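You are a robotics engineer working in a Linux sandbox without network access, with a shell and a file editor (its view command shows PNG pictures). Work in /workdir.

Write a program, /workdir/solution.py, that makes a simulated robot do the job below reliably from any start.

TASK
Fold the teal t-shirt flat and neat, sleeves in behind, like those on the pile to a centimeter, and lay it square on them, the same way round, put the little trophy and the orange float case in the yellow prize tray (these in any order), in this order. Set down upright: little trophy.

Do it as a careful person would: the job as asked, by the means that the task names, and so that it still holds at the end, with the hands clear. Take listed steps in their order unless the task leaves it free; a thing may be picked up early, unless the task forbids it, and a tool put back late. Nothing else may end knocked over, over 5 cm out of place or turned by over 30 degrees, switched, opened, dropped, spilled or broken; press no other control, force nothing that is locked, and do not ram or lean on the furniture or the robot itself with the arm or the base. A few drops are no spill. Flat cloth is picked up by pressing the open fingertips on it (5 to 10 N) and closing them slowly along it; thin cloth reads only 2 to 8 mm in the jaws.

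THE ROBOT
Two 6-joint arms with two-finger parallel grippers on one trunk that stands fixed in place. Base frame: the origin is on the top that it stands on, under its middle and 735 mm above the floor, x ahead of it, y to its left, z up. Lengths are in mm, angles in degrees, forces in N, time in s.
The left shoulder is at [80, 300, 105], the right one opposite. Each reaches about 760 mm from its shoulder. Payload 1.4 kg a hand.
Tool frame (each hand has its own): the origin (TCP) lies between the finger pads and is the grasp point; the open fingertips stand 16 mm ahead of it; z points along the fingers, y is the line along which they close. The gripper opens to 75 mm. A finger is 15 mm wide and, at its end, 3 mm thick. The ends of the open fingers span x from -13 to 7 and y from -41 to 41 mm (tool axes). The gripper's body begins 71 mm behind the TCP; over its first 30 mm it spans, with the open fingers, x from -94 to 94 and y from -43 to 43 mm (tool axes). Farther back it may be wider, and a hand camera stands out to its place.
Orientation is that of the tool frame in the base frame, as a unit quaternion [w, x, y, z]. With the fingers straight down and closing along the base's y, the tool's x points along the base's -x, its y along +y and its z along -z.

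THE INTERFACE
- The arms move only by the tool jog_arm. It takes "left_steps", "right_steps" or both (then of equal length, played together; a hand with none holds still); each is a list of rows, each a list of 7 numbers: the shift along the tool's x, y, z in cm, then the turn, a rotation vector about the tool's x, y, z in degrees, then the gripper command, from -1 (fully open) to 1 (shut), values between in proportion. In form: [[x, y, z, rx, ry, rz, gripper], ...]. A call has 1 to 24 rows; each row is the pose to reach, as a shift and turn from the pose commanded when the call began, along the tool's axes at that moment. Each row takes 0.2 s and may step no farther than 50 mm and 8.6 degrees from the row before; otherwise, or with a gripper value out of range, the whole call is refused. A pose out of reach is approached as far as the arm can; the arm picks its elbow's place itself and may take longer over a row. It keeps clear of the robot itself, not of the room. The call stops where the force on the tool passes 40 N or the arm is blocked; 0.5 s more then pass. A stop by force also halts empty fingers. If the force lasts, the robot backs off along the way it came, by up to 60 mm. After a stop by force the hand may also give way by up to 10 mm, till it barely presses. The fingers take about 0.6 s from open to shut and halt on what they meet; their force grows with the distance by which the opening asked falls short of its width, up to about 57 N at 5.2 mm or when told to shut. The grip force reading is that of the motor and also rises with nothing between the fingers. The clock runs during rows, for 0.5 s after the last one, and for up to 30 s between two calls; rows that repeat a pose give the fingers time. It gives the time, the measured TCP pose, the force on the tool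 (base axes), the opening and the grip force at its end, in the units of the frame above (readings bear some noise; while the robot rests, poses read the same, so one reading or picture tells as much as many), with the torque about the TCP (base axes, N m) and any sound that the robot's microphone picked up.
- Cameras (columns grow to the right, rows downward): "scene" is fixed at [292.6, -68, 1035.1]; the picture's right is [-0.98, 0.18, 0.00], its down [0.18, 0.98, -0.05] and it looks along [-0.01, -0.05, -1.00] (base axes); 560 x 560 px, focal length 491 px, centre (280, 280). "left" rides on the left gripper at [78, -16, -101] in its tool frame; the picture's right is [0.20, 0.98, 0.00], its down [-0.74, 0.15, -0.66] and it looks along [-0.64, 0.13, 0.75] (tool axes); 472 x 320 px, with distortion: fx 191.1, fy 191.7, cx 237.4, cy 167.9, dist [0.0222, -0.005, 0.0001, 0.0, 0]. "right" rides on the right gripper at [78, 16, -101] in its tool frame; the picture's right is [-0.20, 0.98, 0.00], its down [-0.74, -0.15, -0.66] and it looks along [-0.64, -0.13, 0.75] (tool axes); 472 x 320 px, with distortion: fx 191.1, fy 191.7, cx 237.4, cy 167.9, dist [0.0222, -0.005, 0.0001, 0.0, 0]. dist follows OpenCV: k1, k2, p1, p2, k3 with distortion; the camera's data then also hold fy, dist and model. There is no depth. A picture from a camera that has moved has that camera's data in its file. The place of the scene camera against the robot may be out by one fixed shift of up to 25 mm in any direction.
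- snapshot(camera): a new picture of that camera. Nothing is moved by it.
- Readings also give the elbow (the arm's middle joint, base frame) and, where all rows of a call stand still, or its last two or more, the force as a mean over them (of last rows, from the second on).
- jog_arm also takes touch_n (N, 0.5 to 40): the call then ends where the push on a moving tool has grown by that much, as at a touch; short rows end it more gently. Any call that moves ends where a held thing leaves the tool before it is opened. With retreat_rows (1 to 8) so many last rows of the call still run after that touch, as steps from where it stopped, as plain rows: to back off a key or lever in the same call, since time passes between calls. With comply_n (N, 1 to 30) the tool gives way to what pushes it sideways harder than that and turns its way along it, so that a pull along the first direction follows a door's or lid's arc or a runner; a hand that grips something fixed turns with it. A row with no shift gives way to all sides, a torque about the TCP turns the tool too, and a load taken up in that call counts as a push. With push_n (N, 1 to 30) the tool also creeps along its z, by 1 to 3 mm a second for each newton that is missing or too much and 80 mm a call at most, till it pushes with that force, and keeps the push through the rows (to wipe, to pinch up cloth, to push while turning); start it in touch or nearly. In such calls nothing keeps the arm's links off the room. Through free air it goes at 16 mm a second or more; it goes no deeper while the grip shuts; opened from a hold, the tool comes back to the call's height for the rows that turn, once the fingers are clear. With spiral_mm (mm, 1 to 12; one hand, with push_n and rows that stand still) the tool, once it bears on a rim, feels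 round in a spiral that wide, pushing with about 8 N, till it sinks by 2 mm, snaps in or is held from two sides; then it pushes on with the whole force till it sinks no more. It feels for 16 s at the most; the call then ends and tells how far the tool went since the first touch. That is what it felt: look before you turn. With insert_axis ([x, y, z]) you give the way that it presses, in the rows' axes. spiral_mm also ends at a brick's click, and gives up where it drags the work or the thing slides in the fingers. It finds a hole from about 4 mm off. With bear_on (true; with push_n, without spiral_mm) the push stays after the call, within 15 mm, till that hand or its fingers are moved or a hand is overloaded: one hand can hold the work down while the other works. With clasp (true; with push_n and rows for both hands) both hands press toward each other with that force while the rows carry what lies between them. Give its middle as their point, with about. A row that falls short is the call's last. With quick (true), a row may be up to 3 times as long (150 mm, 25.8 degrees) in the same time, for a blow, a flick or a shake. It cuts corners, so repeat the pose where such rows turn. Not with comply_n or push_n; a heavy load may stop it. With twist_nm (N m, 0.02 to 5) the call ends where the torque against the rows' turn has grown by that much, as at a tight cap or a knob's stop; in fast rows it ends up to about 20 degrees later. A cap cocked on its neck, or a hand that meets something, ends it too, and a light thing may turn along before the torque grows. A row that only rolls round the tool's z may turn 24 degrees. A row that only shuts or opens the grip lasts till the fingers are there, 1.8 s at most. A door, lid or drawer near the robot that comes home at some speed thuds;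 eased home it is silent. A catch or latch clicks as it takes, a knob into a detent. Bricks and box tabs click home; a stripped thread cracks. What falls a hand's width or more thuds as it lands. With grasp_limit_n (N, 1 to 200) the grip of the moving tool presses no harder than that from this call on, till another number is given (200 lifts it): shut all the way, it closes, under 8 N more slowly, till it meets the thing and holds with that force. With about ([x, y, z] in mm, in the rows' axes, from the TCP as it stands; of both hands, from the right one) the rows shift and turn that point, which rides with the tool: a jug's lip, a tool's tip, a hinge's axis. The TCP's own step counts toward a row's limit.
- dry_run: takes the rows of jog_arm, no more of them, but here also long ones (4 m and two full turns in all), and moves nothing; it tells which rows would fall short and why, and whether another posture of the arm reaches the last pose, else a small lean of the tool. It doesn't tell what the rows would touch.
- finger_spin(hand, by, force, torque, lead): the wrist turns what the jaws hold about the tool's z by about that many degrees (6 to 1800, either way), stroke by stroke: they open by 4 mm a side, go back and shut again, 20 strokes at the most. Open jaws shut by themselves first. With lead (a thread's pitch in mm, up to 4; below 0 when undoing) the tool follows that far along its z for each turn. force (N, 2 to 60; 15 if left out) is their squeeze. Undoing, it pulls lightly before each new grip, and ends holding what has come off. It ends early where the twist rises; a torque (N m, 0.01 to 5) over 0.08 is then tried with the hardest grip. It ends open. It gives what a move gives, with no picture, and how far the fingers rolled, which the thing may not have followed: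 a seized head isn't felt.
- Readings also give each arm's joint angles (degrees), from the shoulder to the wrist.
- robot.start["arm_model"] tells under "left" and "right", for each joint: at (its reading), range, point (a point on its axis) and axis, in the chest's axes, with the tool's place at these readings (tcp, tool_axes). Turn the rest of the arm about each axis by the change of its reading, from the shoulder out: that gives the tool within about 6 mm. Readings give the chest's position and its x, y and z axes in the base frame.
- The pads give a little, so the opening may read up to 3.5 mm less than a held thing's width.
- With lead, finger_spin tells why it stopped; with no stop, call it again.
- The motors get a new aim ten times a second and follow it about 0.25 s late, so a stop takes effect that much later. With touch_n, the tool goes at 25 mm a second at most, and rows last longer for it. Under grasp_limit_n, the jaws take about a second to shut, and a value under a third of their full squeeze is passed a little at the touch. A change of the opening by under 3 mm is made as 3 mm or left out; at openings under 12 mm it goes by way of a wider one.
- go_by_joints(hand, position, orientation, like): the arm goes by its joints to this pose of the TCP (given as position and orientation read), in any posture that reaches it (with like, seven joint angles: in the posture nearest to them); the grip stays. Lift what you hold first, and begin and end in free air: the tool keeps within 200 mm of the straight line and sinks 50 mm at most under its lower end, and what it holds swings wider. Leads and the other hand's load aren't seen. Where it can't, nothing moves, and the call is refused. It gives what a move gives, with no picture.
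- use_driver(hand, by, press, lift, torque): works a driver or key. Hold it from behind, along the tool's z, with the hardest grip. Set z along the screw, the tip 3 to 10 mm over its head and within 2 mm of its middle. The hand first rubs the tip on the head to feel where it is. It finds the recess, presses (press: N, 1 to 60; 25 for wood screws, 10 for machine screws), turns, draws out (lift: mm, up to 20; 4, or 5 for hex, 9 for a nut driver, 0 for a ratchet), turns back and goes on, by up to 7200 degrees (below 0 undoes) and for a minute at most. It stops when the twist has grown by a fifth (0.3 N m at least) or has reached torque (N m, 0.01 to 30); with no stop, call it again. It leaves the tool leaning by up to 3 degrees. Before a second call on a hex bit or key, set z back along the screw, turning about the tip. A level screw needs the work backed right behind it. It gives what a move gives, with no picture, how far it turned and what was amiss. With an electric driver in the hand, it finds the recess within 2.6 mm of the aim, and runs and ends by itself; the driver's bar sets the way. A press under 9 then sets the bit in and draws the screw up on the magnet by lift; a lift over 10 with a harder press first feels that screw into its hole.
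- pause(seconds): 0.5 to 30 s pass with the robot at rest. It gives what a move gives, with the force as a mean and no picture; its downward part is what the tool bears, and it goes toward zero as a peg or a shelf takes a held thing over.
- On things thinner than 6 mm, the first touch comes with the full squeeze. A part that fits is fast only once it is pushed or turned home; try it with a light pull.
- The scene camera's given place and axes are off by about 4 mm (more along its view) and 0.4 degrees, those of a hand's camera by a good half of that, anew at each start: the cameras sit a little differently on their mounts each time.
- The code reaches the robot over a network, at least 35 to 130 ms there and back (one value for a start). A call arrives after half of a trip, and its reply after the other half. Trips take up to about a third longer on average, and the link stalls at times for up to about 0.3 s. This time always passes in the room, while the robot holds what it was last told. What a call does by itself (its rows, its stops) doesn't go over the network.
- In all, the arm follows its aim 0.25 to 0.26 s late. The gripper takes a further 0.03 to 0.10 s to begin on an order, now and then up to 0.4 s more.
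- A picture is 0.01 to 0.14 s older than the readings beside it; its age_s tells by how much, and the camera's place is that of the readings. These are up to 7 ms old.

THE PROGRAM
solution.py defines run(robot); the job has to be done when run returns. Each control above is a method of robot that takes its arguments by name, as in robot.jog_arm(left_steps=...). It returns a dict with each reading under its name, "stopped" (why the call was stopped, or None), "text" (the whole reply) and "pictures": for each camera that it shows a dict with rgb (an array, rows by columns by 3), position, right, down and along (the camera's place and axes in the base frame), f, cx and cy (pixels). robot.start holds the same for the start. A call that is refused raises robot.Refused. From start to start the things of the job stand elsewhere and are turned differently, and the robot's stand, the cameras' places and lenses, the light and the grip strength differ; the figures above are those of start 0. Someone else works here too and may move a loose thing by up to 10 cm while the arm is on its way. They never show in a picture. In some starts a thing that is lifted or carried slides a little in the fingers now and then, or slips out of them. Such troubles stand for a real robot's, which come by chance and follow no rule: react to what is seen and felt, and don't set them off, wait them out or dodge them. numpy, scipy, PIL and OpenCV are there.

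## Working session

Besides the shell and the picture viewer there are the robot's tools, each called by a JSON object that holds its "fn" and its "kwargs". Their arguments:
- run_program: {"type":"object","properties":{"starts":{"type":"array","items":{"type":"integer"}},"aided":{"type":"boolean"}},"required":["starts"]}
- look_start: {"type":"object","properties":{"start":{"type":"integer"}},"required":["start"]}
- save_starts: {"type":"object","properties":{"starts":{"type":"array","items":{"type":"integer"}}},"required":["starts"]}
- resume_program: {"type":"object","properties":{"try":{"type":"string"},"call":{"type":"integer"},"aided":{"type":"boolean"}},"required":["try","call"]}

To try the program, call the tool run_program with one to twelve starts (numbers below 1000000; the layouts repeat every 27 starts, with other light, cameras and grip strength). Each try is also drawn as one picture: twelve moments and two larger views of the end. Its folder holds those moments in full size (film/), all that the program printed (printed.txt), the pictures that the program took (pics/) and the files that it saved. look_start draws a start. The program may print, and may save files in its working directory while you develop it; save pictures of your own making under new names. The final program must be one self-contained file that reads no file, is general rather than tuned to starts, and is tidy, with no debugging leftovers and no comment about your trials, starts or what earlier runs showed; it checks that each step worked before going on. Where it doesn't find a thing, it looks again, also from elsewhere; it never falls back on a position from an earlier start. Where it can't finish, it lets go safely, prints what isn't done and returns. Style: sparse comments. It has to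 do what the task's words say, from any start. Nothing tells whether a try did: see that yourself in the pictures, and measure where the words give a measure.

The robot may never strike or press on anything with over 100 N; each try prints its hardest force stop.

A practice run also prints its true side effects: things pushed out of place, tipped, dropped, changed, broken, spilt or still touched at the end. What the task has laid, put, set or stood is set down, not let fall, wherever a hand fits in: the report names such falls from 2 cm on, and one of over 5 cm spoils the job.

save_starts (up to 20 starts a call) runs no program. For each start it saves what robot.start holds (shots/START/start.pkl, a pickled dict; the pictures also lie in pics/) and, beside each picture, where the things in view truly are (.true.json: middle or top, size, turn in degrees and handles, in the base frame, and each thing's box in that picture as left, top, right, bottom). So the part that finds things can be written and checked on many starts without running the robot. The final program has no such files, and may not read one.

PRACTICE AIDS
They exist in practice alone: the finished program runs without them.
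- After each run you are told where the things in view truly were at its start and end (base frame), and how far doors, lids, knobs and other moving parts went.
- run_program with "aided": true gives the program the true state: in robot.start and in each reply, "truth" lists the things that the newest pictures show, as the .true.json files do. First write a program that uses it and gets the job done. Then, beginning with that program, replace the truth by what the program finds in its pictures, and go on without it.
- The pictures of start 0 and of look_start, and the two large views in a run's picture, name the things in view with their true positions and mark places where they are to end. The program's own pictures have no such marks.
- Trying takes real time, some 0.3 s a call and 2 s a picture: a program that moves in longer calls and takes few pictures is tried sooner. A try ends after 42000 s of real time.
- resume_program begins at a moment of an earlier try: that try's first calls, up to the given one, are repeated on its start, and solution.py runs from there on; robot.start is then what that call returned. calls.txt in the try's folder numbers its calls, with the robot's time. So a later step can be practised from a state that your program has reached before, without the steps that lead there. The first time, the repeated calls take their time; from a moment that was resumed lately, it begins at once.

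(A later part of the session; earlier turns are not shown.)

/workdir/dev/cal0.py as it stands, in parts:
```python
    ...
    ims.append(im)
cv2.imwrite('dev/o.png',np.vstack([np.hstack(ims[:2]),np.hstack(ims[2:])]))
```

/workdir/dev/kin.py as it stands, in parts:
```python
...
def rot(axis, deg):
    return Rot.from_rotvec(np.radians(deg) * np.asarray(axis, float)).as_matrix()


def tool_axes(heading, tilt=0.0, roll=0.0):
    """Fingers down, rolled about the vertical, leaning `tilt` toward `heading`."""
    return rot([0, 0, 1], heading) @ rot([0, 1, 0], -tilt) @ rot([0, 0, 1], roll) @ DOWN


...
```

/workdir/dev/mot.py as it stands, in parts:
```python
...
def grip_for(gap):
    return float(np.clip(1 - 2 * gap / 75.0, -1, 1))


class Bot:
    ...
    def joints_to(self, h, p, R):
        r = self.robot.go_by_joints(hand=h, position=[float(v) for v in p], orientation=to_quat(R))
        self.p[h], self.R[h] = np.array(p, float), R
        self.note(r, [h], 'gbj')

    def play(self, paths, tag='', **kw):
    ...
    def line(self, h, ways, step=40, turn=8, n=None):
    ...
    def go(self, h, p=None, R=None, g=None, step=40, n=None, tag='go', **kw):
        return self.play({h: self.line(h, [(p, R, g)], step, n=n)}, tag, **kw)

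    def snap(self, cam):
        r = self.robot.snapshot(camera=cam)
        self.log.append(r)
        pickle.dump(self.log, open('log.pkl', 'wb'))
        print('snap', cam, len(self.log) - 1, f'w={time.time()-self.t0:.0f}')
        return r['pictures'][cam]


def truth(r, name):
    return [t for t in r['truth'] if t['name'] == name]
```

```bash
cd /workdir; ls -R runs/004_start24 | head -80; head -60 runs/004_start24/printed.txt; cat runs/004_start24/calls.txt | cut -c1-200
```

```text
runs/004_start24:
calls.txt
film
film.png
log.pkl
pics
printed.txt
solution.py

runs/004_start24/film:
00_0s.png
01_3s.png
02_9s.png
03_21s.png
04_22s.png
05_24s.png
06_24s.png
07_26s.png
08_29s.png
09_34s.png
10_34s.png
11_34s.png

runs/004_start24/pics:
000_left.json
000_left.png
000_right.json
000_right.png
000_scene.json
000_scene.png
004_scene.json
004_scene.png
005_right.json
005_right.png
014_right.json
014_right.png
018_right.json
018_right.png
019_scene.json
019_scene.png
021_right.json
021_right.png
022_scene.json
022_scene.png
024_scene.json
024_scene.png
026_right.json
026_right.png
027_scene.json
027_scene.png
030_right.json
030_right.png
033_scene.json
033_scene.png
['stopped', 'text', 't', 'left_position', 'left_orientation', 'left_ft_force', 'left_moment', 'left_finger_gap', 'left_gripper_force', 'left_joint angles', 'left_elbow', 'right_position', 'right_orientation', 'right_ft_force', 'right_moment', 'right_finger_gap', 'right_gripper_force', 'right_joint angles', 'right_elbow', 'chest position', 'chest axes', 'truth', 'pictures', 'arm_model'] ['Refused', '__class__', '__delattr__', '__dict__', '__dir__', '__doc__', '__eq__', '__firstlineno__', '__format__', '__ge__', '__getattr__', '__getattribute__', '__getstate__', '__gt__', '__hash__', '__init__', '__init_subclass__',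 '__le__', '__lt__', '__module__', '__ne__', '__new__', '__reduce__', '__reduce_ex__', '__repr__', '__setattr__', '__sizeof__', '__static_attributes__', '__str__', '__subclasshook__', '__weakref__', '_answer', '_n', 'start']
go t=1.0 w=2 right cmd=[ 398.7 -296.6  118.2] d=[0.1 0.2 0. ] dr=[0. 0. 0.] F=[-0.2  0.7  0.1] gap=74.9 gf=0.0 stop=None
t: 1.0
left_position: [393.5, 295.5, 112.8]
left_orientation: [-0.017, 0.0, 1.0, -0.005]
left_ft_force: [0.4, 0.4, 0.0]
left_mean force: [-0.09, -0.11, -0.07]
left_moment: [-0.02, 0.01, 0.03]
left_finger_gap: 74.9
left_gripper_force: 0.1
left_joint angles: [0.4, 25.6, 0.0, 76.4, 80.1, 89.4, 0.4]
left_elbow: [194.0, 298.9, 343.0]
right_position: [398.8, -296.4, 118.2]
right_orientation: [-0.014, -0.001, 1.0, 0.003]
right_ft_force: [-0.2, 0.7, 0.1]
right_mean force: [-0.09, 0.06, 0.08]
right_moment: [0.01, 0.04, 0.0]
right_finger_gap: 74.9
right_gripper_force: 0.0
right_joint angles: [0.4, 26.5, 0.0, 73.6, 81.5, 89.7, 0.3]
right_elbow: [198.1, -299.0, 340.8]
right joints allow a turn about the tool's z of: [120.0, -120.0]
chest position: [0.0, -0.0, 104.9]
chest axes: [[1.0, 0.0, 0.0], [0.0, 1.0, 0.0], [0.0, 0.0, 1.0]]
dict_keys(['stopped', 'text', 't', 'left_position', 'left_orientation', 'left_ft_force', 'left_mean force', 'left_moment', 'left_finger_gap', 'left_gripper_force', 'left_joint angles', 'left_elbow', 'right_position', 'right_orientation', 'right_ft_force', 'right_mean force', 'right_moment', 'right_finger_gap', 'right_gripper_force', 'right_joint angles', 'right_elbow', "right joints allow a turn about the tool's z of", 'chest position', 'chest axes', 'truth', 'pictures']) dict_keys([])
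gbj t=2.2 w=4 left cmd=[300. 420. 200.] d=[1.1 1.2 1. ] dr=[ 0.4 -0.1  0.4] F=[5.3 0.5 5.2] gap=74.9 gf=0.0 stop=None
t: 2.2
left_position: [301.1, 421.2, 201.0]
left_orientation: [0.256, -0.17, 0.95, 0.049]
left_ft_force: [5.3, 0.5, 5.2]
left_moment: [0.02, 0.13, 0.14]
left_finger_gap: 74.9
left_gripper_force: 0.0
left_joint angles: [-27.7, -16.2, 0.0, 103.4, 62.9, 86.6, -6.6]
left_elbow: [12.1, 275.1, 357.9]
right_position: [398.8, -296.7, 118.2]
right_orientation: [-0.014, 0.0, 1.0, 0.003]
right_ft_force: [1.4, 0.1, 0.8]
right_moment: [0.01, -0.03, 0.0]
right_finger_gap: 74.9
right_gripper_force: 0.0
right_joint angles: [0.3, 26.5, 0.0, 73.6, 81.4, 89.7, 0.3]
right_elbow: [198.1, -299.0, 340.8]
chest position: [0.0, -0.0, 104.9]
chest axes: [[1.0, 0.0001, 0.0], [-0.0001, 1.0, 0.0], [0.0, 0.0, 1.0]]
gbj t=3.4 w=6 right cmd=[ 260. -215.   90.] d=[ 0.4  0.  -0.4] dr=[ 0.2  0.5 -0.1] F=[7.6 0.7 2.8] gap=74.9 gf=0.0 stop=None
snap scene 0 w=7
snap right 1 w=8
go t=4.5 w=9 right cmd=[ 260. -215.   40.] d=[2.2 0.4 1.4] dr=[ 0.2 -0.1 -0.1] F=[ 1.2 -0.1  2.2] gap=50.6 gf=0.1 stop=None
go t=5.7 w=10 right cmd=[ 260. -215.   30.] d=[0.5 0.3 3.2] dr=[ 0.2 -0.1 -0.1] F=[1.  0.2 0.9] gap=50.6 gf=0.1 stop=None
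go t=6.8 w=15 right cmd=[ 260. -215.   25.] d=[ 0.2 -0.1  1.4] dr=[ 0.2  0.  -0.1] F=[4.9 1.4 1.4] gap=50.6 gf=0.1 stop=None
go t=8.0 w=43 right cmd=[ 260. -215.   20.] d=[-0.1  0.1  2.1] dr=[ 0.2  0.  -0.1] F=[-3.  -2.2  1.2] gap=50.6 gf=0.1 stop=None
go t=9.1 w=78 right cmd=[ 260. -215.   15.] d=[-0.1  0.6  4.5] dr=[ 0.2  0.  -0.1] F=[-0.2 -1.6  6.4] gap=50.2 gf=0.1 stop=None
go t=10.3 w=94 right cmd=[ 260. -215.   10.] d=[ 0.3 -0.4  9.2] dr=[ 0.2  0.  -0.2] F=[-0.8  0.6  9.7] gap=50.2 gf=0.1 stop=None
go t=11.4 w=105 right cmd=[ 260. -215.    5.] d=[ 0.2  0.3 13.8] dr=[ 0.2 -0.1  0. ] F=[ 0.9 -0.7 11.8] gap=50.2 gf=0.0 stop=None
snap right 2 w=106
go t=21.2 w=238 right cmd=[ 260. -215.    5.] d=[ 0.3  3.4 12.4] dr=[1.3 0.  0.3] F=[-0.2  0.6 10.4] gap=3.2 gf=23.0 stop=None
go t=22.2 w=259 right cmd=[ 260. -215.    5.] d=[ 0.2  3.4 12.4] dr=[1.3 0.  0.3] F=[ 0.5 -0.3 10.8] gap=3.2 gf=23.7 stop=None
snap right 3 w=261
snap scene 4 w=263
1 1.0 s jog_arm
2 2.2 s go_by_joints
3 3.4 s go_by_joints
4 3.5 s snapshot
5 3.5 s snapshot
6 4.5 s jog_arm
7 5.7 s jog_arm
8 6.8 s jog_arm
9 8.0 s jog_arm
10 9.1 s jog_arm
11 10.3 s jog_arm
12 11.4 s jog_arm
13 11.5 s snapshot
14 21.2 s jog_arm
15 22.2 s jog_arm
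16 22.3 s snapshot
17 22.3 s snapshot
18 24.1 s jog_arm
19 24.1 s snapshot
20 24.2 s snapshot
21 26.1 s jog_arm
22 26.2 s snapshot
23 28.6 s jog_arm
24 28.6 s snapshot
25 28.7 s snapshot
26 30.4 s jog_arm
27 32.0 s jog_arm
28 32.1 s snapshot
29 33.8 s go_by_joints
30 33.9 s snapshot
```

View /workdir/runs/004_start24/film.png

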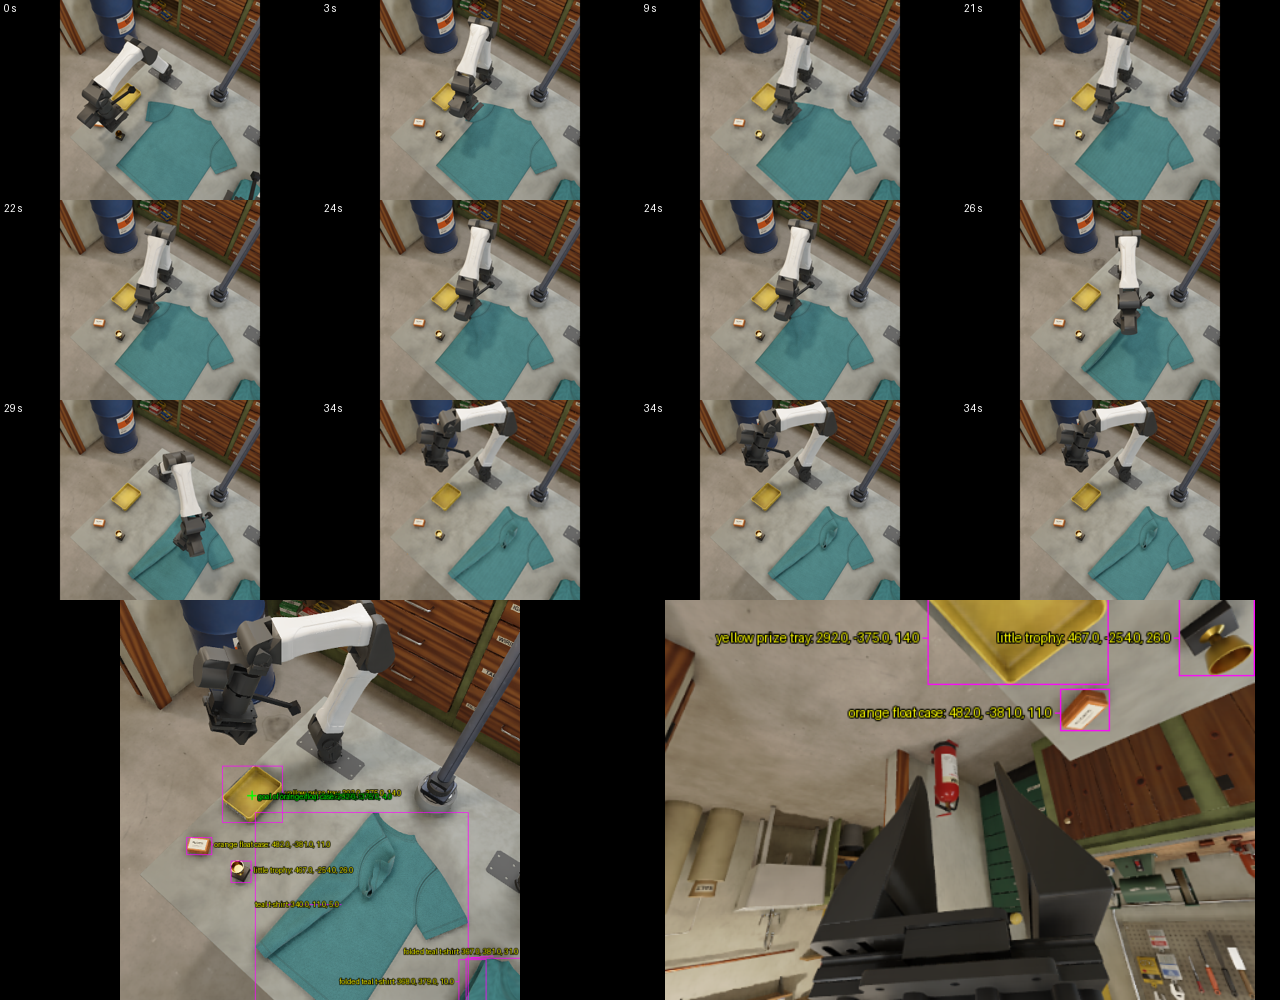

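```bash
cd /workdir; cat > dev/view.py <<'E'
import pickle, json, numpy as np, cv2, sys, glob, os
def load(path):
    p=json.load(open(path.replace('.png','.json')))
    for k in ['position','right','down','along']: p[k]=np.array(p[k])
    p['rgb']=cv2.imread(path)[:,:,::-1].copy()
    return p
def proj(p,P):
    P=np.atleast_2d(P)-p['position']
    z=np.maximum(P@p['along'],1e-3)
    x,y=(P@p['right'])/z,(P@p['down'])/z
    if 'dist' in p:
        r2=np.minimum(x*x+y*y,4); k=1+p['dist'][0]*r2+p['dist'][1]*r2*r2
        x,y=x*k,y*k
    return np.stack([p['cx']+p['f']*x,p['cy']+p.get('fy',p['f'])*y],-1)
def ortho(p,x0,x1,y0,y1,res,z=2,grid=True):
    xs=np.arange(x1,x0,-res); ys=np.arange(y1,y0,-res)
    X,Y=np.meshgrid(xs,ys,indexing='ij')
    uv=proj(p,np.stack([X.ravel(),Y.ravel(),np.full(X.size,z)],-1)).reshape(X.shape+(2,)).astype(np.float32)
    im=cv2.remap(p['rgb'],uv[...,0]-.5,uv[...,1]-.5,cv2.INTER_CUBIC)[:,:,::-1].copy()
    if grid:
        for x in range(int(np.ceil(x0/50))*50,int(x1),50):
            for y in range(int(np.ceil(y0/50))*50,int(y1),50):
                cv2.circle(im,(int((y1-y)/res),int((x1-x)/res)),1,(0,0,255) if x%100==0 and y%100==0 else (255,255,255),-1)
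        for x in range(int(np.ceil(x0/100))*100,int(x1),100): cv2.putText(im,str(x),(0,int((x1-x)/res)+4),0,0.35,(0,0,255))
        for y in range(int(np.ceil(y0/100))*100,int(y1),100): cv2.putText(im,str(y),(int((y1-y)/res)-10,im.shape[0]-3),0,0.35,(0,0,255))
    return im
def sheet(ims,cols,out):
    h=max(i.shape[0] for i in ims); w=max(i.shape[1] for i in ims)
    ims=[cv2.copyMakeBorder(i,0,h-i.shape[0],0,w-i.shape[1],0) for i in ims]
    while len(ims)%cols: ims.append(np.zeros_like(ims[0]))
    cv2.imwrite(out,np.vstack([np.hstack(ims[i:i+cols]) for i in range(0,len(ims),cols)]))
if __name__=='__main__':
    # view.py mode cols files...   mode: raw | o | o:x0,x1,y0,y1,res,z
    mode,cols=sys.argv[1],int(sys.argv[2])
    ims=[]
    for f in sys.argv[3:]:
        if mode=='raw' or ('scene' not in f and mode[0]!='O'): im=cv2.imread(f)
        else:
            a=[float(v) for v in mode[2:].split(',')] if len(mode)>1 else [50,670,-330,370,1.5,2]
            im=ortho(load(f),*a)
        cv2.putText(im,f.split('/')[1][:12]+' '+os.path.basename(f)[:-4],(30,14),0,0.45,(0,255,255),1)
        ims.append(im)
    sheet(ims,cols,'dev/o.png')
E
python3 dev/view.py o 4 runs/004_start24/pics/0{05,14,18,21,26,30}_right.png runs/004_start24/pics/0{04,33}_scene.png
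```

```text
(no output)
```

View /workdir/dev/o.png

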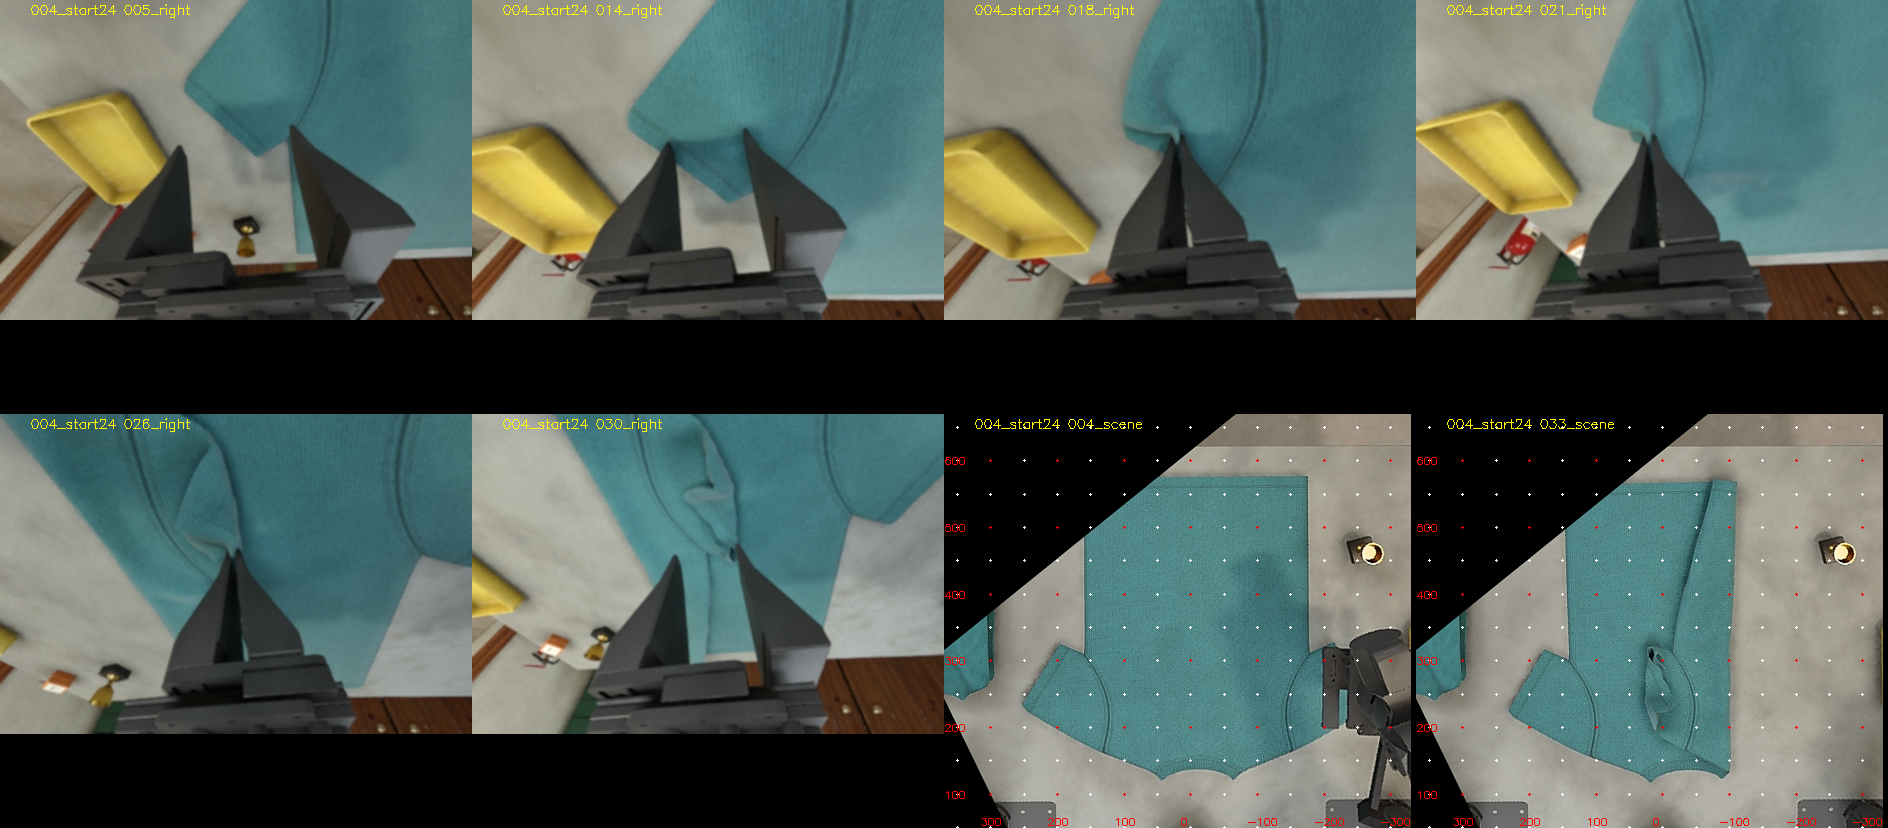

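```bash
cd /workdir; cat > dev/build.py <<'E'
import sys, pickle, glob
# build.py experiment.py start:variant ...
table={}
for a in sys.argv[2:]:
    s,v=a.split(':')
    st=pickle.load(open(f'shots/{s}/start.pkl','rb'))
    table[round(float(st['pictures']['scene']['f']),1)]=v
src=''.join(open(f).read()+'\n' for f in ['dev/kin.py','dev/mot.py'])+f'\nVAR={table}\n'+open(sys.argv[1]).read()
open('solution.py','w').write(src)
E
cat > dev/e2.py <<'E'

def shirt_frame(r):
    t = truth(r, 'teal t-shirt')[0]
    c = np.array(t['own_corners'])
    n = np.array(t['neck'])[:2]
    u = (c[0, :2] + c[1, :2]) / 2 - n
    u /= np.linalg.norm(u)
    v = np.array([-u[1], u[0]])
    return (lambda a, b, z: np.r_[n + a * u + b * v, z]), np.degrees(np.arctan2(u[1], u[0]))


def show(b, tag):
    b.snap('scene')
    t = truth(b.log[-1], 'teal t-shirt')[0]
    print(tag, {k: t[k] for k in t if k not in ('name', 'box')})


def pinch_path(b, h, p, R, gap, deep):
    path = b.line(h, [(p + [0, 0, 22], R, grip_for(gap)), (p + [0, 0, 6], None, None)], step=20)
    path += [(p - [0, 0, deep * k / 2], R, grip_for(gap)) for k in (1, 2)]
    path += [(p - [0, 0, deep + 0.3], R, grip_for(gap))]
    n = int(gap / 6)
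    path += [(p - [0, 0, deep + 0.6 * (k % 2)], R, grip_for(gap * (1 - k / n))) for k in range(1, n + 1)]
    return path


def arc(p0, p1, R0, R1, height, n):
    w = Rot.from_matrix(R0.T @ R1).as_rotvec()
    out = []
    for k in range(1, n + 1):
        s = k / n
        a = 0.5 * s + 0.5 * (1 - np.cos(np.pi * s)) / 2
        p = p0 + (p1 - p0) * a
        p[2] += height * np.sin(np.pi * s)
        out.append((p, R0 @ Rot.from_rotvec(w * s).as_matrix(), 1.0))
    return out


PARK = {'left': ([180, 480, 220], tool_axes(55, 30)), 'right': ([180, -480, 220], tool_axes(-55, 30))}


def park(b, h):
    b.joints_to(h, *PARK[h])


def one_fold(b, h, p0, p1, R0, R1, height, gap=36, deep=9, n=14):
    b.joints_to(h, p0 + [0, 0, 70], R0)
    b.go(h, g=grip_for(gap))
    b.snap(h)
    b.play({h: pinch_path(b, h, p0, R0, gap, deep)}, 'pinch')
    b.snap(h)
    b.play({h: [(p0, R0, 1.0)] + arc(p0, p1, R0, R1, height, n)}, 'arc')
    b.snap(h); b.snap('scene')
    back = -R1[:, 2]
    b.play({h: b.line(h, [(p1 + [0, 0, 1], None, grip_for(30)), (p1 + [0, 0, 2], None, None), (p1 + back * 30, None, None), (p1 + back * 30 + [0, 0, 50], None, None)], step=25)}, 'release')
    b.snap(h)


def run(robot):
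    b = Bot(robot)
    var = VAR[round(float(robot.start['pictures']['scene']['f']), 1)]
    print('variant', var)
    W, yaw = shirt_frame(robot.start)
    park(b, 'left'); park(b, 'right')
    show(b, 'start')
    for h, s in (('left', 1), ('right', -1)):
        for p, R in [((300, 200, 100), tool_axes(-25, 0)), ((250, 150, 130), tool_axes(-45, 0)), ((200, 100, 110), tool_axes(-30, 0)), ((350, 100, 60), tool_axes(-10, 0))]:
            p = np.array(p, float); p[1] *= s
            if s < 0:
                R = np.diag([1, -1, 1]) @ R @ np.diag([1, -1, 1])
            b.joints_to(h, p, R)
            b.snap(h)
        park(b, h)
    F = 96
    h = 'right'
    if var in 'CD':
        R = tool_axes(yaw + 10, 25)
        one_fold(b, h, W(420, -146, 17), W(420, -(2 * F - 146) + 8, 28), R, R, 35, n=8, deep=14)
        park(b, h); show(b, 'hem')
    if var in 'AC':
        one_fold(b, h, W(130, -213, 19), W(130, 213 - 2 * F + 10, 32), tool_axes(yaw + 31), rot([1, 0, 0], -30) @ tool_axes(yaw - 20), 65)
    if var in 'BD':
        one_fold(b, h, W(160, -195, 19), W(160 - (10 if var == 'B' else 0), 195 - 2 * F + 10, 32), tool_axes(yaw + 20), tool_axes(yaw - 10), 60)
    park(b, h); show(b, 'end')
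E
python3 dev/build.py dev/e2.py 9:A 21:B 3:C 22:D
```

```text
(no output)
```

{"fn": "run_program", "kwargs": {"starts": [9,21,3,22], "aided": true}}

```text
start 9: the program ran to its end; ended at 29 s after 33 calls; force stops 0; side effects: none; picture: runs/005_start9/film.png
truly, at the start (base frame, mm): teal t-shirt middle [373.0, 33.0, 2.0], its own corners (two of the hem, then the upper outer ends) [[604.0, 200.0, 2.0], [605.0, -133.0, 2.0], [259.0, -220.0, 3.0], [257.0, 285.0, 3.0]], the middle of its top edge [170.0, 32.0, 2.0], 100% lying open; little trophy middle [473.0, -248.0, 26.0], turned 82.0 degrees; derby tray top [273.0, -283.0, 4.0], turned 84.0 degrees; orange float case middle [562.0, -311.0, 11.0], turned 149.0 degrees; folded teal t-shirt middle [442.0, 454.0, 31.0], turned 97.0 degrees; folded teal t-shirt middle [442.0, 446.0, 10.0], turned 95.0 degrees; yellow prize tray middle [273.0, -283.0, 14.0], turned 84.0 degrees; spoon case middle [442.0, 607.0, 8.0], turned 82.0 degrees; jig case middle [532.0, 610.0, 8.0], turned 96.0 degrees; flat box left side middle [449.0, 691.0, 2.0], turned to 0.0 degrees (shut 90.0, open 0.0); flat box left front ear middle [545.0, 691.0, 2.0], turned to -0.0 degrees (shut 90.0, open 0.0)
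truly, at the end (base frame, mm): teal t-shirt middle [373.0, 42.0, 4.0], its own corners (two of the hem, then the upper outer ends) [[598.0, 200.0, 2.0], [608.0, -63.0, 15.0], [257.0, -63.0, 27.0], [250.0, 273.0, 2.0]], the middle of its top edge [173.0, 17.0, 2.0], 86% lying open; little trophy middle [473.0, -248.0, 26.0], turned 82.0 degrees; derby tray top [273.0, -283.0, 4.0], turned 84.0 degrees; orange float case middle [562.0, -311.0, 11.0], turned 149.0 degrees; yellow prize tray middle [273.0, -283.0, 14.0], turned 84.0 degrees; folded teal t-shirt middle [442.0, 454.0, 31.0], turned 97.0 degrees; folded teal t-shirt middle [442.0, 446.0, 10.0], turned 95.0 degrees
truly, parts that move: flat box left side turns from 90 (shut) to 0 (open) degrees: 0 at the start, 0 to 0 on the way, 0 at the end; flat box left front ear turns from 90 (shut) to 0 (open) degrees: -0 at the start, -0 to -0 on the way, -0 at the end; flat box left back ear turns from 90 (shut) to 0 (open) degrees: 0 at the start, 0 to 0 on the way, 0 at the end; flat box back wall turns from 90 (shut) to 0 (open) degrees: -0 at the start, -0 to -0 on the way, -0 at the end
] gap=74.9 gf=0.0 stop=None
snap left 1 w=6
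gbj t=5.2 w=7 left cmd=[250. 150. 130.] d=[-0.4 -0.2 -2.2] dr=[0.3 0.1 0.3] F=[-4.9  3.9 -3.9] gap=74.9 gf=0.1 stop=None
snap left 2 w=7
gbj t=6.2 w=8 left cmd=[200. 100. 110.] d=[-0.1 -0.1 -0.7] dr=[ 0.2  0.3 -0.3] F=[ 3.1 -1.4  1.7] gap=74.9 gf=0.1 stop=None
snap left 3 w=9
gbj t=7.3 w=10 left cmd=[350. 100.  60.] d=[-0.7  0.1 -0.8] dr=[-0.  -0.1 -0.1] F=[-4.2  2.6 -1.6] gap=74.9 gf=0.0 stop=None
snap left 4 w=10
gbj t=9.1 w=12 left cmd=[180. 480. 220.] d=[0.9 2.4 0.6] dr=[ 0.2 -0.1  0.2] F=[ 0.9  0.2 -0.2] gap=74.9 gf=0.1 stop=None
gbj t=10.8 w=14 right cmd=[ 300. -200.  100.] d=[0.8 0.2 0.9] dr=[ 0.6 -0.5  0.1] F=[-1.4 -1.3  0.6] gap=74.9 gf=0.0 stop=None
snap right 5 w=15
gbj t=11.8 w=16 right cmd=[ 250. -150.  130.] d=[-0.1  0.6 -2.1] dr=[-0.2  0.2 -0.2] F=[4.9 1.9 0. ] gap=74.9 gf=0.0 stop=None
snap right 6 w=17
gbj t=12.7 w=18 right cmd=[ 200. -100.  110.] d=[ 0.4 -0.5 -0.7] dr=[0.1 0.3 0.2] F=[1.1 0.3 0.6] gap=74.9 gf=0.1 stop=None
snap right 7 w=18
gbj t=13.8 w=19 right cmd=[ 350. -100.   60.] d=[-1.2 -1.1  0.5] dr=[ 0.1  0.1 -0.1] F=[4.8 4.  0.8] gap=74.9 gf=0.1 stop=None
snap right 8 w=20
gbj t=15.7 w=22 right cmd=[ 180. -480.  220.] d=[ 1.1 -3.1  0.3] dr=[-0.3  0.3 -0.5] F=[ 4.  -1.1  4.1] gap=74.9 gf=0.0 stop=None
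gbj t=17.4 w=23 right cmd=[ 300.7 -180.5   89. ] d=[-0.2  0.7  1.3] dr=[ 0.5 -0.3  0.1] F=[-6.1 -4.2 -2.4] gap=74.9 gf=0.1 stop=None
go t=18.3 w=24 right cmd=[ 300.7 -180.5   89. ] d=[-0.5  0.3  0.1] dr=[0.5 0.  0. ] F=[-1.5 -1.1 -1.3] gap=36.0 gf=0.0 stop=None
snap right 9 w=25
pinch t=22.7 w=52 right cmd=[ 300.7 -180.5   10. ] d=[0.2 1.4 8. ] dr=[ 0.3 -0.2  0.2] F=[1.6 0.6 5.5] gap=2.9 gf=49.4 stop=None
snap right 10 w=54
arc t=25.4 w=75 right cmd=[299.9  63.4  32. ] d=[  -0.4 -102.6   57.8] dr=[12.8  5.6 22.3] F=[ -8.  -10.7  -3.3] gap=2.9 gf=49.4 stop=None
snap right 11 w=76
snap scene 12 w=77
release t=26.6 w=84 right cmd=[299.9  78.4 108. ] d=[   0.  -117.9  -16.3] dr=[12.9  5.6 21.8] F=[6.3 7.2 3.1] gap=29.8 gf=0.2 stop=None
snap right 13 w=85
gbj t=28.6 w=87 right cmd=[ 180. -480.  220.] d=[ 0.3 -0.8  0.3] dr=[ 0.3  0.1 -0.1] F=[ 1.   3.4 -4.8] gap=29.8 gf=0.1 stop=None
snap scene 14 w=88
end {'centre': [373.0, 42.0, 4.0], 'corners': [[250.0, 273.0, 2.0], [184.0, -75.0, 5.0], [607.0, -92.0, 12.0], [598.0, 200.0, 2.0]], 'top_z': 40.0, 'own_corners': [[598.0, 200.0, 2.0], [608.0, -63.0, 15.0], [257.0, -63.0, 27.0], [250.0, 273.0, 2.0]], 'lies_open': 0.86, 'neck': [173.0, 17.0, 2.0]}

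start 21: the program ran to its end; ended at 31 s after 33 calls; force stops 0; side effects: none; picture: runs/005_start21/film.png
truly, at the start (base frame, mm): teal t-shirt middle [356.0, 40.0, 2.0], its own corners (two of the hem, then the upper outer ends) [[587.0, 207.0, 2.0], [587.0, -126.0, 2.0], [241.0, -212.0, 3.0], [241.0, 292.0, 3.0]], the middle of its top edge [153.0, 40.0, 2.0], 100% lying open; little trophy middle [449.0, -319.0, 26.0], turned 80.0 degrees; derby tray top [274.0, -295.0, 4.0], turned 70.0 degrees; orange float case middle [452.0, -225.0, 11.0], turned 92.0 degrees; folded teal t-shirt middle [431.0, 411.0, 31.0], turned 106.0 degrees; folded teal t-shirt middle [433.0, 402.0, 10.0], turned 103.0 degrees; yellow prize tray middle [274.0, -295.0, 14.0], turned 70.0 degrees; spoon case middle [392.0, 607.0, 8.0], turned 82.0 degrees; jig case middle [482.0, 610.0, 8.0], turned 96.0 degrees; flat box left side middle [399.0, 691.0, 2.0], turned to 0.0 degrees (shut 90.0, open 0.0); flat box left front ear middle [495.0, 691.0, 2.0], turned to -0.0 degrees (shut 90.0, open 0.0)
truly, at the end (base frame, mm): teal t-shirt middle [354.0, 66.0, 5.0], its own corners (two of the hem, then the upper outer ends) [[580.0, 203.0, 2.0], [574.0, -27.0, 6.0], [239.0, 9.0, 21.0], [238.0, 278.0, 2.0]], the middle of its top edge [156.0, 24.0, 2.0], 75% lying open; little trophy middle [449.0, -319.0, 26.0], turned 80.0 degrees; derby tray top [274.0, -295.0, 4.0], turned 70.0 degrees; orange float case middle [452.0, -225.0, 11.0], turned 92.0 degrees; yellow prize tray middle [274.0, -295.0, 14.0], turned 70.0 degrees; folded teal t-shirt middle [431.0, 411.0, 31.0], turned 106.0 degrees; folded teal t-shirt middle [433.0, 402.0, 10.0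], turned 103.0 degrees
truly, parts that move: flat box left side turns from 90 (shut) to 0 (open) degrees: 0 at the start, 0 to 0 on the way, 0 at the end; flat box left front ear turns from 90 (shut) to 0 (open) degrees: -0 at the start, -0 to -0 on the way, -0 at the end
5  3.4 -3.8] gap=74.9 gf=0.1 stop=None
snap left 1 w=6
gbj t=5.5 w=7 left cmd=[250. 150. 130.] d=[ 0.  -1.3 -2.8] dr=[-0.2  0.2  0.4] F=[-0.7  0.5 -1.5] gap=74.9 gf=0.0 stop=None
snap left 2 w=8
gbj t=6.5 w=9 left cmd=[200. 100. 110.] d=[-0.2 -0.1  1. ] dr=[-0.2  0.1  0.1] F=[ 6.  -4.9  2.6] gap=74.9 gf=0.1 stop=None
snap left 3 w=9
gbj t=7.6 w=10 left cmd=[350. 100.  60.] d=[-0.7  0.9 -0.3] dr=[-0.2  0.   0. ] F=[-9.6  4.3 -2.6] gap=74.9 gf=0.1 stop=None
snap left 4 w=11
gbj t=9.4 w=13 left cmd=[180. 480. 220.] d=[1.2 3.4 1.3] dr=[0.8 0.1 0.5] F=[1.7 2.  1.6] gap=74.9 gf=0.0 stop=None
gbj t=11.1 w=15 right cmd=[ 300. -200.  100.] d=[1.4 1.6 1.6] dr=[ 0.9 -0.9 -0. ] F=[1.9 0.2 2.5] gap=74.9 gf=0.0 stop=None
snap right 5 w=16
gbj t=12.1 w=17 right cmd=[ 250. -150.  130.] d=[ 0.2  0.8 -2.1] dr=[ 0.2  0.4 -0.3] F=[ 3.1  1.7 -2.2] gap=74.9 gf=0.0 stop=None
snap right 6 w=17
gbj t=13.0 w=18 right cmd=[ 200. -100.  110.] d=[-0.1  0.1 -0.3] dr=[-0.1  0.3  0.4] F=[2.9 2.7 2.5] gap=74.9 gf=0.1 stop=None
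snap right 7 w=19
gbj t=14.1 w=20 right cmd=[ 350. -100.   60.] d=[0.2 0.2 0.9] dr=[ 0.3 -0.4  0.4] F=[-9.1 -5.1 -1.3] gap=74.9 gf=0.0 stop=None
snap right 8 w=20
gbj t=15.9 w=22 right cmd=[ 180. -480.  220.] d=[ 0.5 -3.5  1. ] dr=[-0.6  0.3 -0.6] F=[ 1.7 -0.2  2.5] gap=74.9 gf=0.1 stop=None
gbj t=17.6 w=24 right cmd=[ 313.2 -154.8   89. ] d=[-0.2  0.2  0.7] dr=[ 0.2 -0.1  0.1] F=[-5.7 -4.7 -3.2] gap=74.9 gf=0.0 stop=None
go t=18.6 w=25 right cmd=[ 313.2 -154.8   89. ] d=[0.5 0.4 0.8] dr=[ 0.2 -0.3 -0. ] F=[-0.5 -1.4  0. ] gap=36.0 gf=0.1 stop=None
snap right 9 w=26
pinch t=23.0 w=57 right cmd=[ 313.2 -154.8   10. ] d=[0.3 1.2 8.4] dr=[ 0.5 -0.3 -0. ] F=[-2.3 -1.6  5. ] gap=3.2 gf=51.7 stop=None
snap right 10 w=59
arc t=26.6 w=88 right cmd=[303.   53.2  32. ] d=[ 0.3 -2.4  1.3] dr=[-0.2  0.   0.4] F=[7.  9.1 2.2] gap=3.2 gf=51.8 stop=None
snap right 11 w=89
snap scene 12 w=90
release t=28.7 w=100 right cmd=[303.   53.2 112. ] d=[ 0.6 -0.8 -1.7] dr=[ 0.4 -0.4  0.2] F=[10.  10.   5.2] gap=30.2 gf=0.0 stop=None
snap right 13 w=101
gbj t=30.8 w=103 right cmd=[ 180. -480.  220.] d=[-0.5 -0.8  0. ] dr=[ 0.2  0.5 -0.2] F=[ 1.7 -1.8  0.9] gap=30.2 gf=0.0 stop=None
snap scene 14 w=104
end {'centre': [354.0, 66.0, 5.0], 'corners': [[580.0, 203.0, 2.0], [238.0, 278.0, 2.0], [157.0, -48.0, 4.0], [586.0, -42.0, 12.0]], 'top_z': 26.0, 'own_corners': [[580.0, 203.0, 2.0], [574.0, -27.0, 6.0], [239.0, 9.0, 21.0], [238.0, 278.0, 2.0]], 'lies_open': 0.75, 'neck': [156.0, 24.0, 2.0]}

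start 3: the program ran to its end; ended at 49 s after 45 calls; force stops 0; side effects: none; picture: runs/005_start3/film.png
truly, at the start (base frame, mm): teal t-shirt middle [356.0, -110.0, 2.0], its own corners (two of the hem, then the upper outer ends) [[587.0, 57.0, 2.0], [587.0, -276.0, 2.0], [241.0, -362.0, 3.0], [241.0, 142.0, 3.0]], the middle of its top edge [153.0, -110.0, 2.0], 100% lying open; little trophy middle [447.0, -472.0, 26.0], turned -104.0 degrees; derby tray top [283.0, -436.0, 4.0], turned 79.0 degrees; orange float case middle [411.0, -371.0, 11.0], turned 102.0 degrees; folded teal t-shirt middle [328.0, 306.0, 31.0], turned 96.0 degrees; folded teal t-shirt middle [328.0, 299.0, 10.0], turned 94.0 degrees; spoon case middle [392.0, 457.0, 8.0], turned 82.0 degrees; jig case middle [482.0, 460.0, 8.0], turned 96.0 degrees; sinker tin middle [302.0, 455.0, 8.0], turned 90.0 degrees; yellow prize tray middle [283.0, -436.0, 14.0], turned 79.0 degrees; flat box left side middle [399.0, 541.0, 2.0], turned to 0.0 degrees (shut 90.0, open 0.0); flat box left back ear middle [305.0, 541.0, 2.0], turned to 0.0 degrees (shut 90.0, open 0.0); flat box left front ear middle [495.0, 541.0, 2.0], turned to -0.0 degrees (shut 90.0, open 0.0); flat box middle [399.0, 655.0, 2.0], turned 90.0 degrees; flat box front wall middle [493.0, 655.0, 2.0], turned to -0.0 degrees (shut 90.0, open 0.0); flat box wall top middle [519.0, 655.0, 2.0], turned to -0.0 degrees (shut 90.0, open 0.0)
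truly, at the end (base frame, mm): teal t-shirt middle [373.0, -85.0, 5.0], its own corners (two of the hem, then the upper outer ends) [[601.0, 48.0, 2.0], [569.0, -120.0, 28.0], [270.0, -88.0, 23.0], [251.0, 130.0, 2.0]], the middle of its top edge [174.0, -125.0, 2.0], 78% lying open; little trophy middle [447.0, -472.0, 26.0], turned -104.0 degrees; derby tray top [283.0, -436.0, 4.0], turned 79.0 degrees; orange float case middle [411.0, -371.0, 11.0], turned 102.0 degrees; sinker tin middle [302.0, 455.0, 8.0], turned 90.0 degrees; yellow prize tray middle [283.0, -436.0, 14.0], turned 79.0 degrees; folded teal t-shirt middle [328.0, 306.0, 31.0], turned 96.0 degrees; spoon case middle [392.0, 457.0, 8.0], turned 82.0 degrees; folded teal t-shirt middle [328.0, 299.0, 10.0], turned 94.0 degrees; flat box left side middle [399.0, 541.0, 2.0], turned to 0.0 degrees (shut 90.0, open 0.0); jig case middle [482.0, 460.0, 8.0], turned 96.0 degrees; flat box left front ear middle [495.0, 541.0, 2.0], turned to -0.0 degrees (shut 90.0, open 0.0)
truly, parts that move: flat box left side turns from 90 (shut) to 0 (open) degrees: 0 at the start, 0 to 0 on the way, 0 at the end; flat box left back ear turns from 90 (shut) to 0 (open) degrees: 0 at the start, 0 to 0 on the way, 0 at the end; flat box left front ear turns from 90 (shut) to 0 (open) degrees: -0 at the start, -0 to -0 on the way, -0 at the end; flat box front wall turns from 90 (shut) to 0 (open) degrees: -0 at the start, -0 to -0 on the way, -0 at the end; flat box wall top turns from 90 (shut) to 0 (open) degrees: -0 at the start, -0 to -0 on the way, -0 at the end; flat box left lid wing turns from 90 (shut) to 0 (open) degrees: 0 at the start, 0 to 0 on the way, 0 at the end; flat box lid turns from 90 (shut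) to 0 (open) degrees: -0 at the start, -0 to -0 on the way, -0 at the end; flat box back wall turns from 90 (shut) to 0 (open) degrees: -0 at the start, -0 to -0 on the way, -0 at the end
.6 -3.6  1.3] dr=[-0.4  0.1 -0.5] F=[ 2.7 -1.4  3.7] gap=75.0 gf=0.1 stop=None
gbj t=18.4 w=24 right cmd=[ 573.2 -255.5   87. ] d=[-0.5  4.2 -1.9] dr=[0.  0.2 0.4] F=[-4.6  0.6 -0.5] gap=75.0 gf=0.1 stop=None
go t=19.4 w=25 right cmd=[ 573.2 -255.5   87. ] d=[-0.7  1.7 -0.5] dr=[-0.   0.2  0. ] F=[-2.8  0.2 -0.4] gap=36.0 gf=0.0 stop=None
snap right 9 w=26
pinch t=23.6 w=49 right cmd=[ 573.2 -255.5    3. ] d=[ 7.2  1.4 14.6] dr=[ 0.5 -2.5  0.1] F=[-1.9  0.2  3.2] gap=2.7 gf=51.3 stop=None
snap right 10 w=50
arc t=26.1 w=68 right cmd=[ 573.  -147.5   28. ] d=[ 0.3 -0.5  5.4] dr=[ 0.4 -0.   0.4] F=[ 0.9 -0.5  1.1] gap=2.7 gf=51.0 stop=None
snap right 11 w=69
snap scene 12 w=70
release t=28.3 w=80 right cmd=[ 560.6 -149.7  105.2] d=[ 0.2 -0.3  6. ] dr=[ 0.4 -0.7  0. ] F=[-13.6  -5.3  -5.5] gap=29.7 gf=0.0 stop=None
snap right 13 w=80
gbj t=30.1 w=82 right cmd=[ 180. -480.  220.] d=[ 0.8 -2.9  0.9] dr=[-0.1 -0.  -0.3] F=[ 2.8 -1.4  3.7] gap=29.7 gf=0.1 stop=None
snap scene 14 w=83
hem {'centre': [372.0, -109.0, 4.0], 'corners': [[265.0, 141.0, 3.0], [153.0, -174.0, 2.0], [600.0, -187.0, 3.0], [601.0, 46.0, 2.0]], 'top_z': 27.0, 'own_corners': [[601.0, 46.0, 2.0], [590.0, -164.0, 13.0], [288.0, -354.0, 2.0], [255.0, 134.0, 2.0]], 'lies_open': 0.94, 'neck': [168.0, -120.0, 2.0]}
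gbj t=31.6 w=85 right cmd=[ 283.2 -322.9   89. ] d=[1.1 1.7 2.1] dr=[ 0.4 -0.7 -0.2] F=[ 0.3 -0.3  2.2] gap=29.7 gf=0.1 stop=None
go t=32.6 w=86 right cmd=[ 283.2 -322.9   89. ] d=[0.3 0.9 0. ] dr=[ 0.4 -0.  -0.2] F=[-0.4  0.4 -1.1] gap=35.7 gf=0.1 stop=None
snap right 15 w=86
pinch t=41.4 w=153 right cmd=[ 283.2 -322.9   10. ] d=[0.7 0.4 7.8] dr=[ 0.1 -0.3  0. ] F=[0.9 0.6 7.3] gap=3.3 gf=51.0 stop=None
snap right 16 w=155
arc t=45.2 w=185 right cmd=[283.  -78.9  32. ] d=[-0.6 -0.6  2.2] dr=[0.3 0.5 0.4] F=[-6.4 -8.7 -1.6] gap=3.3 gf=51.0 stop=None
snap right 17 w=187
snap scene 18 w=189
release t=46.9 w=199 right cmd=[283.  -63.9 108. ] d=[ -0.9  -8.7 -62.1] dr=[ 0.3 -0.3  0. ] F=[-2.5 -2.9 -1.6] gap=30.3 gf=0.1 stop=None
snap right 19 w=200
gbj t=49.0 w=207 right cmd=[ 180. -480.  220.] d=[-0.1 -0.9  0.2] dr=[-0.1  0.1 -0.3] F=[ 2.7 -0.4  0.7] gap=30.3 gf=0.1 stop=None
snap scene 20 w=208
end {'centre': [373.0, -85.0, 5.0], 'corners': [[251.0, 130.0, 2.0], [161.0, -180.0, 2.0], [600.0, -187.0, 3.0], [601.0, 48.0, 2.0]], 'top_z': 37.0, 'own_corners': [[601.0, 48.0, 2.0], [569.0, -120.0, 28.0], [270.0, -88.0, 23.0], [251.0, 130.0, 2.0]], 'lies_open': 0.78, 'neck': [174.0, -125.0, 2.0]}

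start 22: the program ran to its end; ended at 53 s after 45 calls; force stops 0; side effects: none; picture: runs/005_start22/film.png
truly, at the start (base frame, mm): teal t-shirt middle [356.0, -60.0, 2.0], its own corners (two of the hem, then the upper outer ends) [[587.0, 107.0, 2.0], [587.0, -226.0, 2.0], [241.0, -312.0, 3.0], [241.0, 192.0, 3.0]], the middle of its top edge [153.0, -60.0, 2.0], 100% lying open; little trophy middle [410.0, -284.0, 26.0], turned -33.0 degrees; derby tray top [340.0, -401.0, 4.0], turned 94.0 degrees; orange float case middle [563.0, -421.0, 11.0], turned -57.0 degrees; folded teal t-shirt middle [429.0, 322.0, 31.0], turned 96.0 degrees; folded teal t-shirt middle [429.0, 315.0, 10.0], turned 93.0 degrees; spoon case middle [392.0, 507.0, 8.0], turned 82.0 degrees; jig case middle [482.0, 510.0, 8.0], turned 96.0 degrees; sinker tin middle [302.0, 505.0, 8.0], turned 90.0 degrees; yellow prize tray middle [340.0, -401.0, 14.0], turned 94.0 degrees; flat box left side middle [399.0, 591.0, 2.0], turned to 0.0 degrees (shut 90.0, open 0.0); flat box left front ear middle [495.0, 591.0, 2.0], turned to -0.0 degrees (shut 90.0, open 0.0); flat box middle [399.0, 705.0, 2.0], turned 90.0 degrees; flat box front wall middle [493.0, 705.0, 2.0], turned to -0.0 degrees (shut 90.0, open 0.0); flat box wall top middle [519.0, 705.0, 2.0], turned to -0.0 degrees (shut 90.0, open 0.0); flat box inner wall middle [544.0, 705.0, 2.0], turned to 0.0 degrees (shut 90.0, open 0.0)
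truly, at the end (base frame, mm): teal t-shirt middle [377.0, -40.0, 6.0], its own corners (two of the hem, then the upper outer ends) [[607.0, 89.0, 2.0], [590.0, -126.0, 14.0], [272.0, -66.0, 19.0], [260.0, 179.0, 2.0]], the middle of its top edge [176.0, -74.0, 2.0], 77% lying open; little trophy middle [410.0, -284.0, 26.0], turned -33.0 degrees; derby tray top [340.0, -401.0, 4.0], turned 94.0 degrees; orange float case middle [563.0, -421.0, 11.0], turned -57.0 degrees; yellow prize tray middle [340.0, -401.0, 14.0], turned 94.0 degrees; folded teal t-shirt middle [429.0, 322.0, 31.0], turned 96.0 degrees; folded teal t-shirt middle [429.0, 315.0, 10.0], turned 93.0 degrees
truly, parts that move: flat box left side turns from 90 (shut) to 0 (open) degrees: 0 at the start, 0 to 0 on the way, 0 at the end; flat box left front ear turns from 90 (shut) to 0 (open) degrees: -0 at the start, -0 to -0 on the way, -0 at the end; flat box front wall turns from 90 (shut) to 0 (open) degrees: -0 at the start, -0 to -0 on the way, -0 at the end; flat box wall top turns from 90 (shut) to 0 (open) degrees: -0 at the start, -0 to -0 on the way, -0 at the end; flat box inner wall turns from 90 (shut) to 0 (open) degrees: 0 at the start, 0 to 0 on the way, 0 at the end; flat box left lid wing turns from 90 (shut) to 0 (open) degrees: 0 at the start, 0 to 0 on the way, 0 at the end; flat box left back ear turns from 90 (shut) to 0 (open) degrees: 0 at the start, 0 to 0 on the way, 0 at the end; flat box lid turns from 90 (shut) to 0 (open) degrees: -0 at the start, -0 to -0 on the way, -0 at the end
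=[ 0.9 -2.4  0.9] dr=[-0.1 -0.1 -0. ] F=[ 0.6  1.1 -2.3] gap=75.0 gf=0.1 stop=None
gbj t=17.7 w=25 right cmd=[ 573.2 -205.5   87. ] d=[ 1.5  6.6 -0.7] dr=[ 0.2 -0.4  0.7] F=[ 0.1  1.4 -1.7] gap=75.0 gf=0.1 stop=None
go t=18.7 w=26 right cmd=[ 573.2 -205.5   87. ] d=[-0.6  1.9 -0.7] dr=[0.  0.3 0.3] F=[-14.4  -3.   -5.2] gap=36.0 gf=0.0 stop=None
snap right 9 w=27
pinch t=27.4 w=85 right cmd=[ 573.2 -205.5    3. ] d=[ 8.8  3.1 15.2] dr=[ 0.8 -2.7  0.2] F=[-2.9 -0.8  2.2] gap=1.8 gf=48.2 stop=None
snap right 10 w=86
arc t=29.8 w=101 right cmd=[573.  -97.5  28. ] d=[-0.6 -1.1  5.1] dr=[ 0.2 -0.   0.1] F=[5.  2.  1.4] gap=1.8 gf=48.5 stop=None
snap right 11 w=102
snap scene 12 w=103
release t=31.9 w=112 right cmd=[560.6 -99.7 105.2] d=[3.6 0.2 3.9] dr=[ 0.8 -1.1  0.2] F=[-6.4 -2.3 -1.5] gap=30.0 gf=0.2 stop=None
snap right 13 w=113
gbj t=33.8 w=115 right cmd=[ 180. -480.  220.] d=[ 0.8 -2.7  3. ] dr=[-0.7 -0.  -0.3] F=[ 3.1 -1.9  3.5] gap=30.0 gf=0.1 stop=None
snap scene 14 w=115
hem {'centre': [375.0, -64.0, 4.0], 'corners': [[272.0, 188.0, 3.0], [200.0, -201.0, 1.0], [602.0, -179.0, 3.0], [607.0, 89.0, 2.0]], 'top_z': 28.0, 'own_corners': [[607.0, 89.0, 2.0], [591.0, -125.0, 15.0], [288.0, -307.0, 2.0], [262.0, 181.0, 2.0]], 'lies_open': 0.95, 'neck': [172.0, -71.0, 2.0]}
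gbj t=35.4 w=117 right cmd=[ 313.2 -254.8   89. ] d=[0.8 1.3 0.6] dr=[ 0.6 -0.5 -0.3] F=[-2.6 -0.3 -1.3] gap=30.0 gf=0.1 stop=None
go t=36.4 w=118 right cmd=[ 313.2 -254.8   89. ] d=[ 0.5  0.3 -0.2] dr=[ 0.4 -0.2 -0. ] F=[ 1.3  0.4 -0.1] gap=36.0 gf=0.0 stop=None
snap right 15 w=119
pinch t=45.0 w=173 right cmd=[ 313.2 -254.8   10. ] d=[0.4 1.1 7.1] dr=[ 0.2 -0.1  0.1] F=[ 0.1 -0.5  5.6] gap=3.0 gf=53.7 stop=None
snap right 16 w=175
arc t=48.7 w=201 right cmd=[313.  -46.8  32. ] d=[ 0.6 -1.4  2.5] dr=[ 0.2 -0.2  0.8] F=[6.1 3.6 1.6] gap=3.0 gf=54.2 stop=None
snap right 17 w=202
snap scene 18 w=204
release t=50.6 w=212 right cmd=[313.  -46.8 112. ] d=[ 1.   0.  -3.5] dr=[-0.1  0.2  0.1] F=[-2.  -1.9 -2.2] gap=30.0 gf=0.1 stop=None
snap right 19 w=213
gbj t=52.5 w=215 right cmd=[ 180. -480.  220.] d=[ 0.4 -2.5  1.2] dr=[-0.4  0.1 -0.5] F=[2.4 0.2 2.4] gap=30.0 gf=0.0 stop=None
snap scene 20 w=215
end {'centre': [377.0, -40.0, 6.0], 'corners': [[270.0, 187.0, 3.0], [169.0, -129.0, 13.0], [600.0, -180.0, 3.0], [607.0, 89.0, 2.0]], 'top_z': 41.0, 'own_corners': [[607.0, 89.0, 2.0], [590.0, -126.0, 14.0], [272.0, -66.0, 19.0], [260.0, 179.0, 2.0]], 'lies_open': 0.77, 'neck': [176.0, -74.0, 2.0]}
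```

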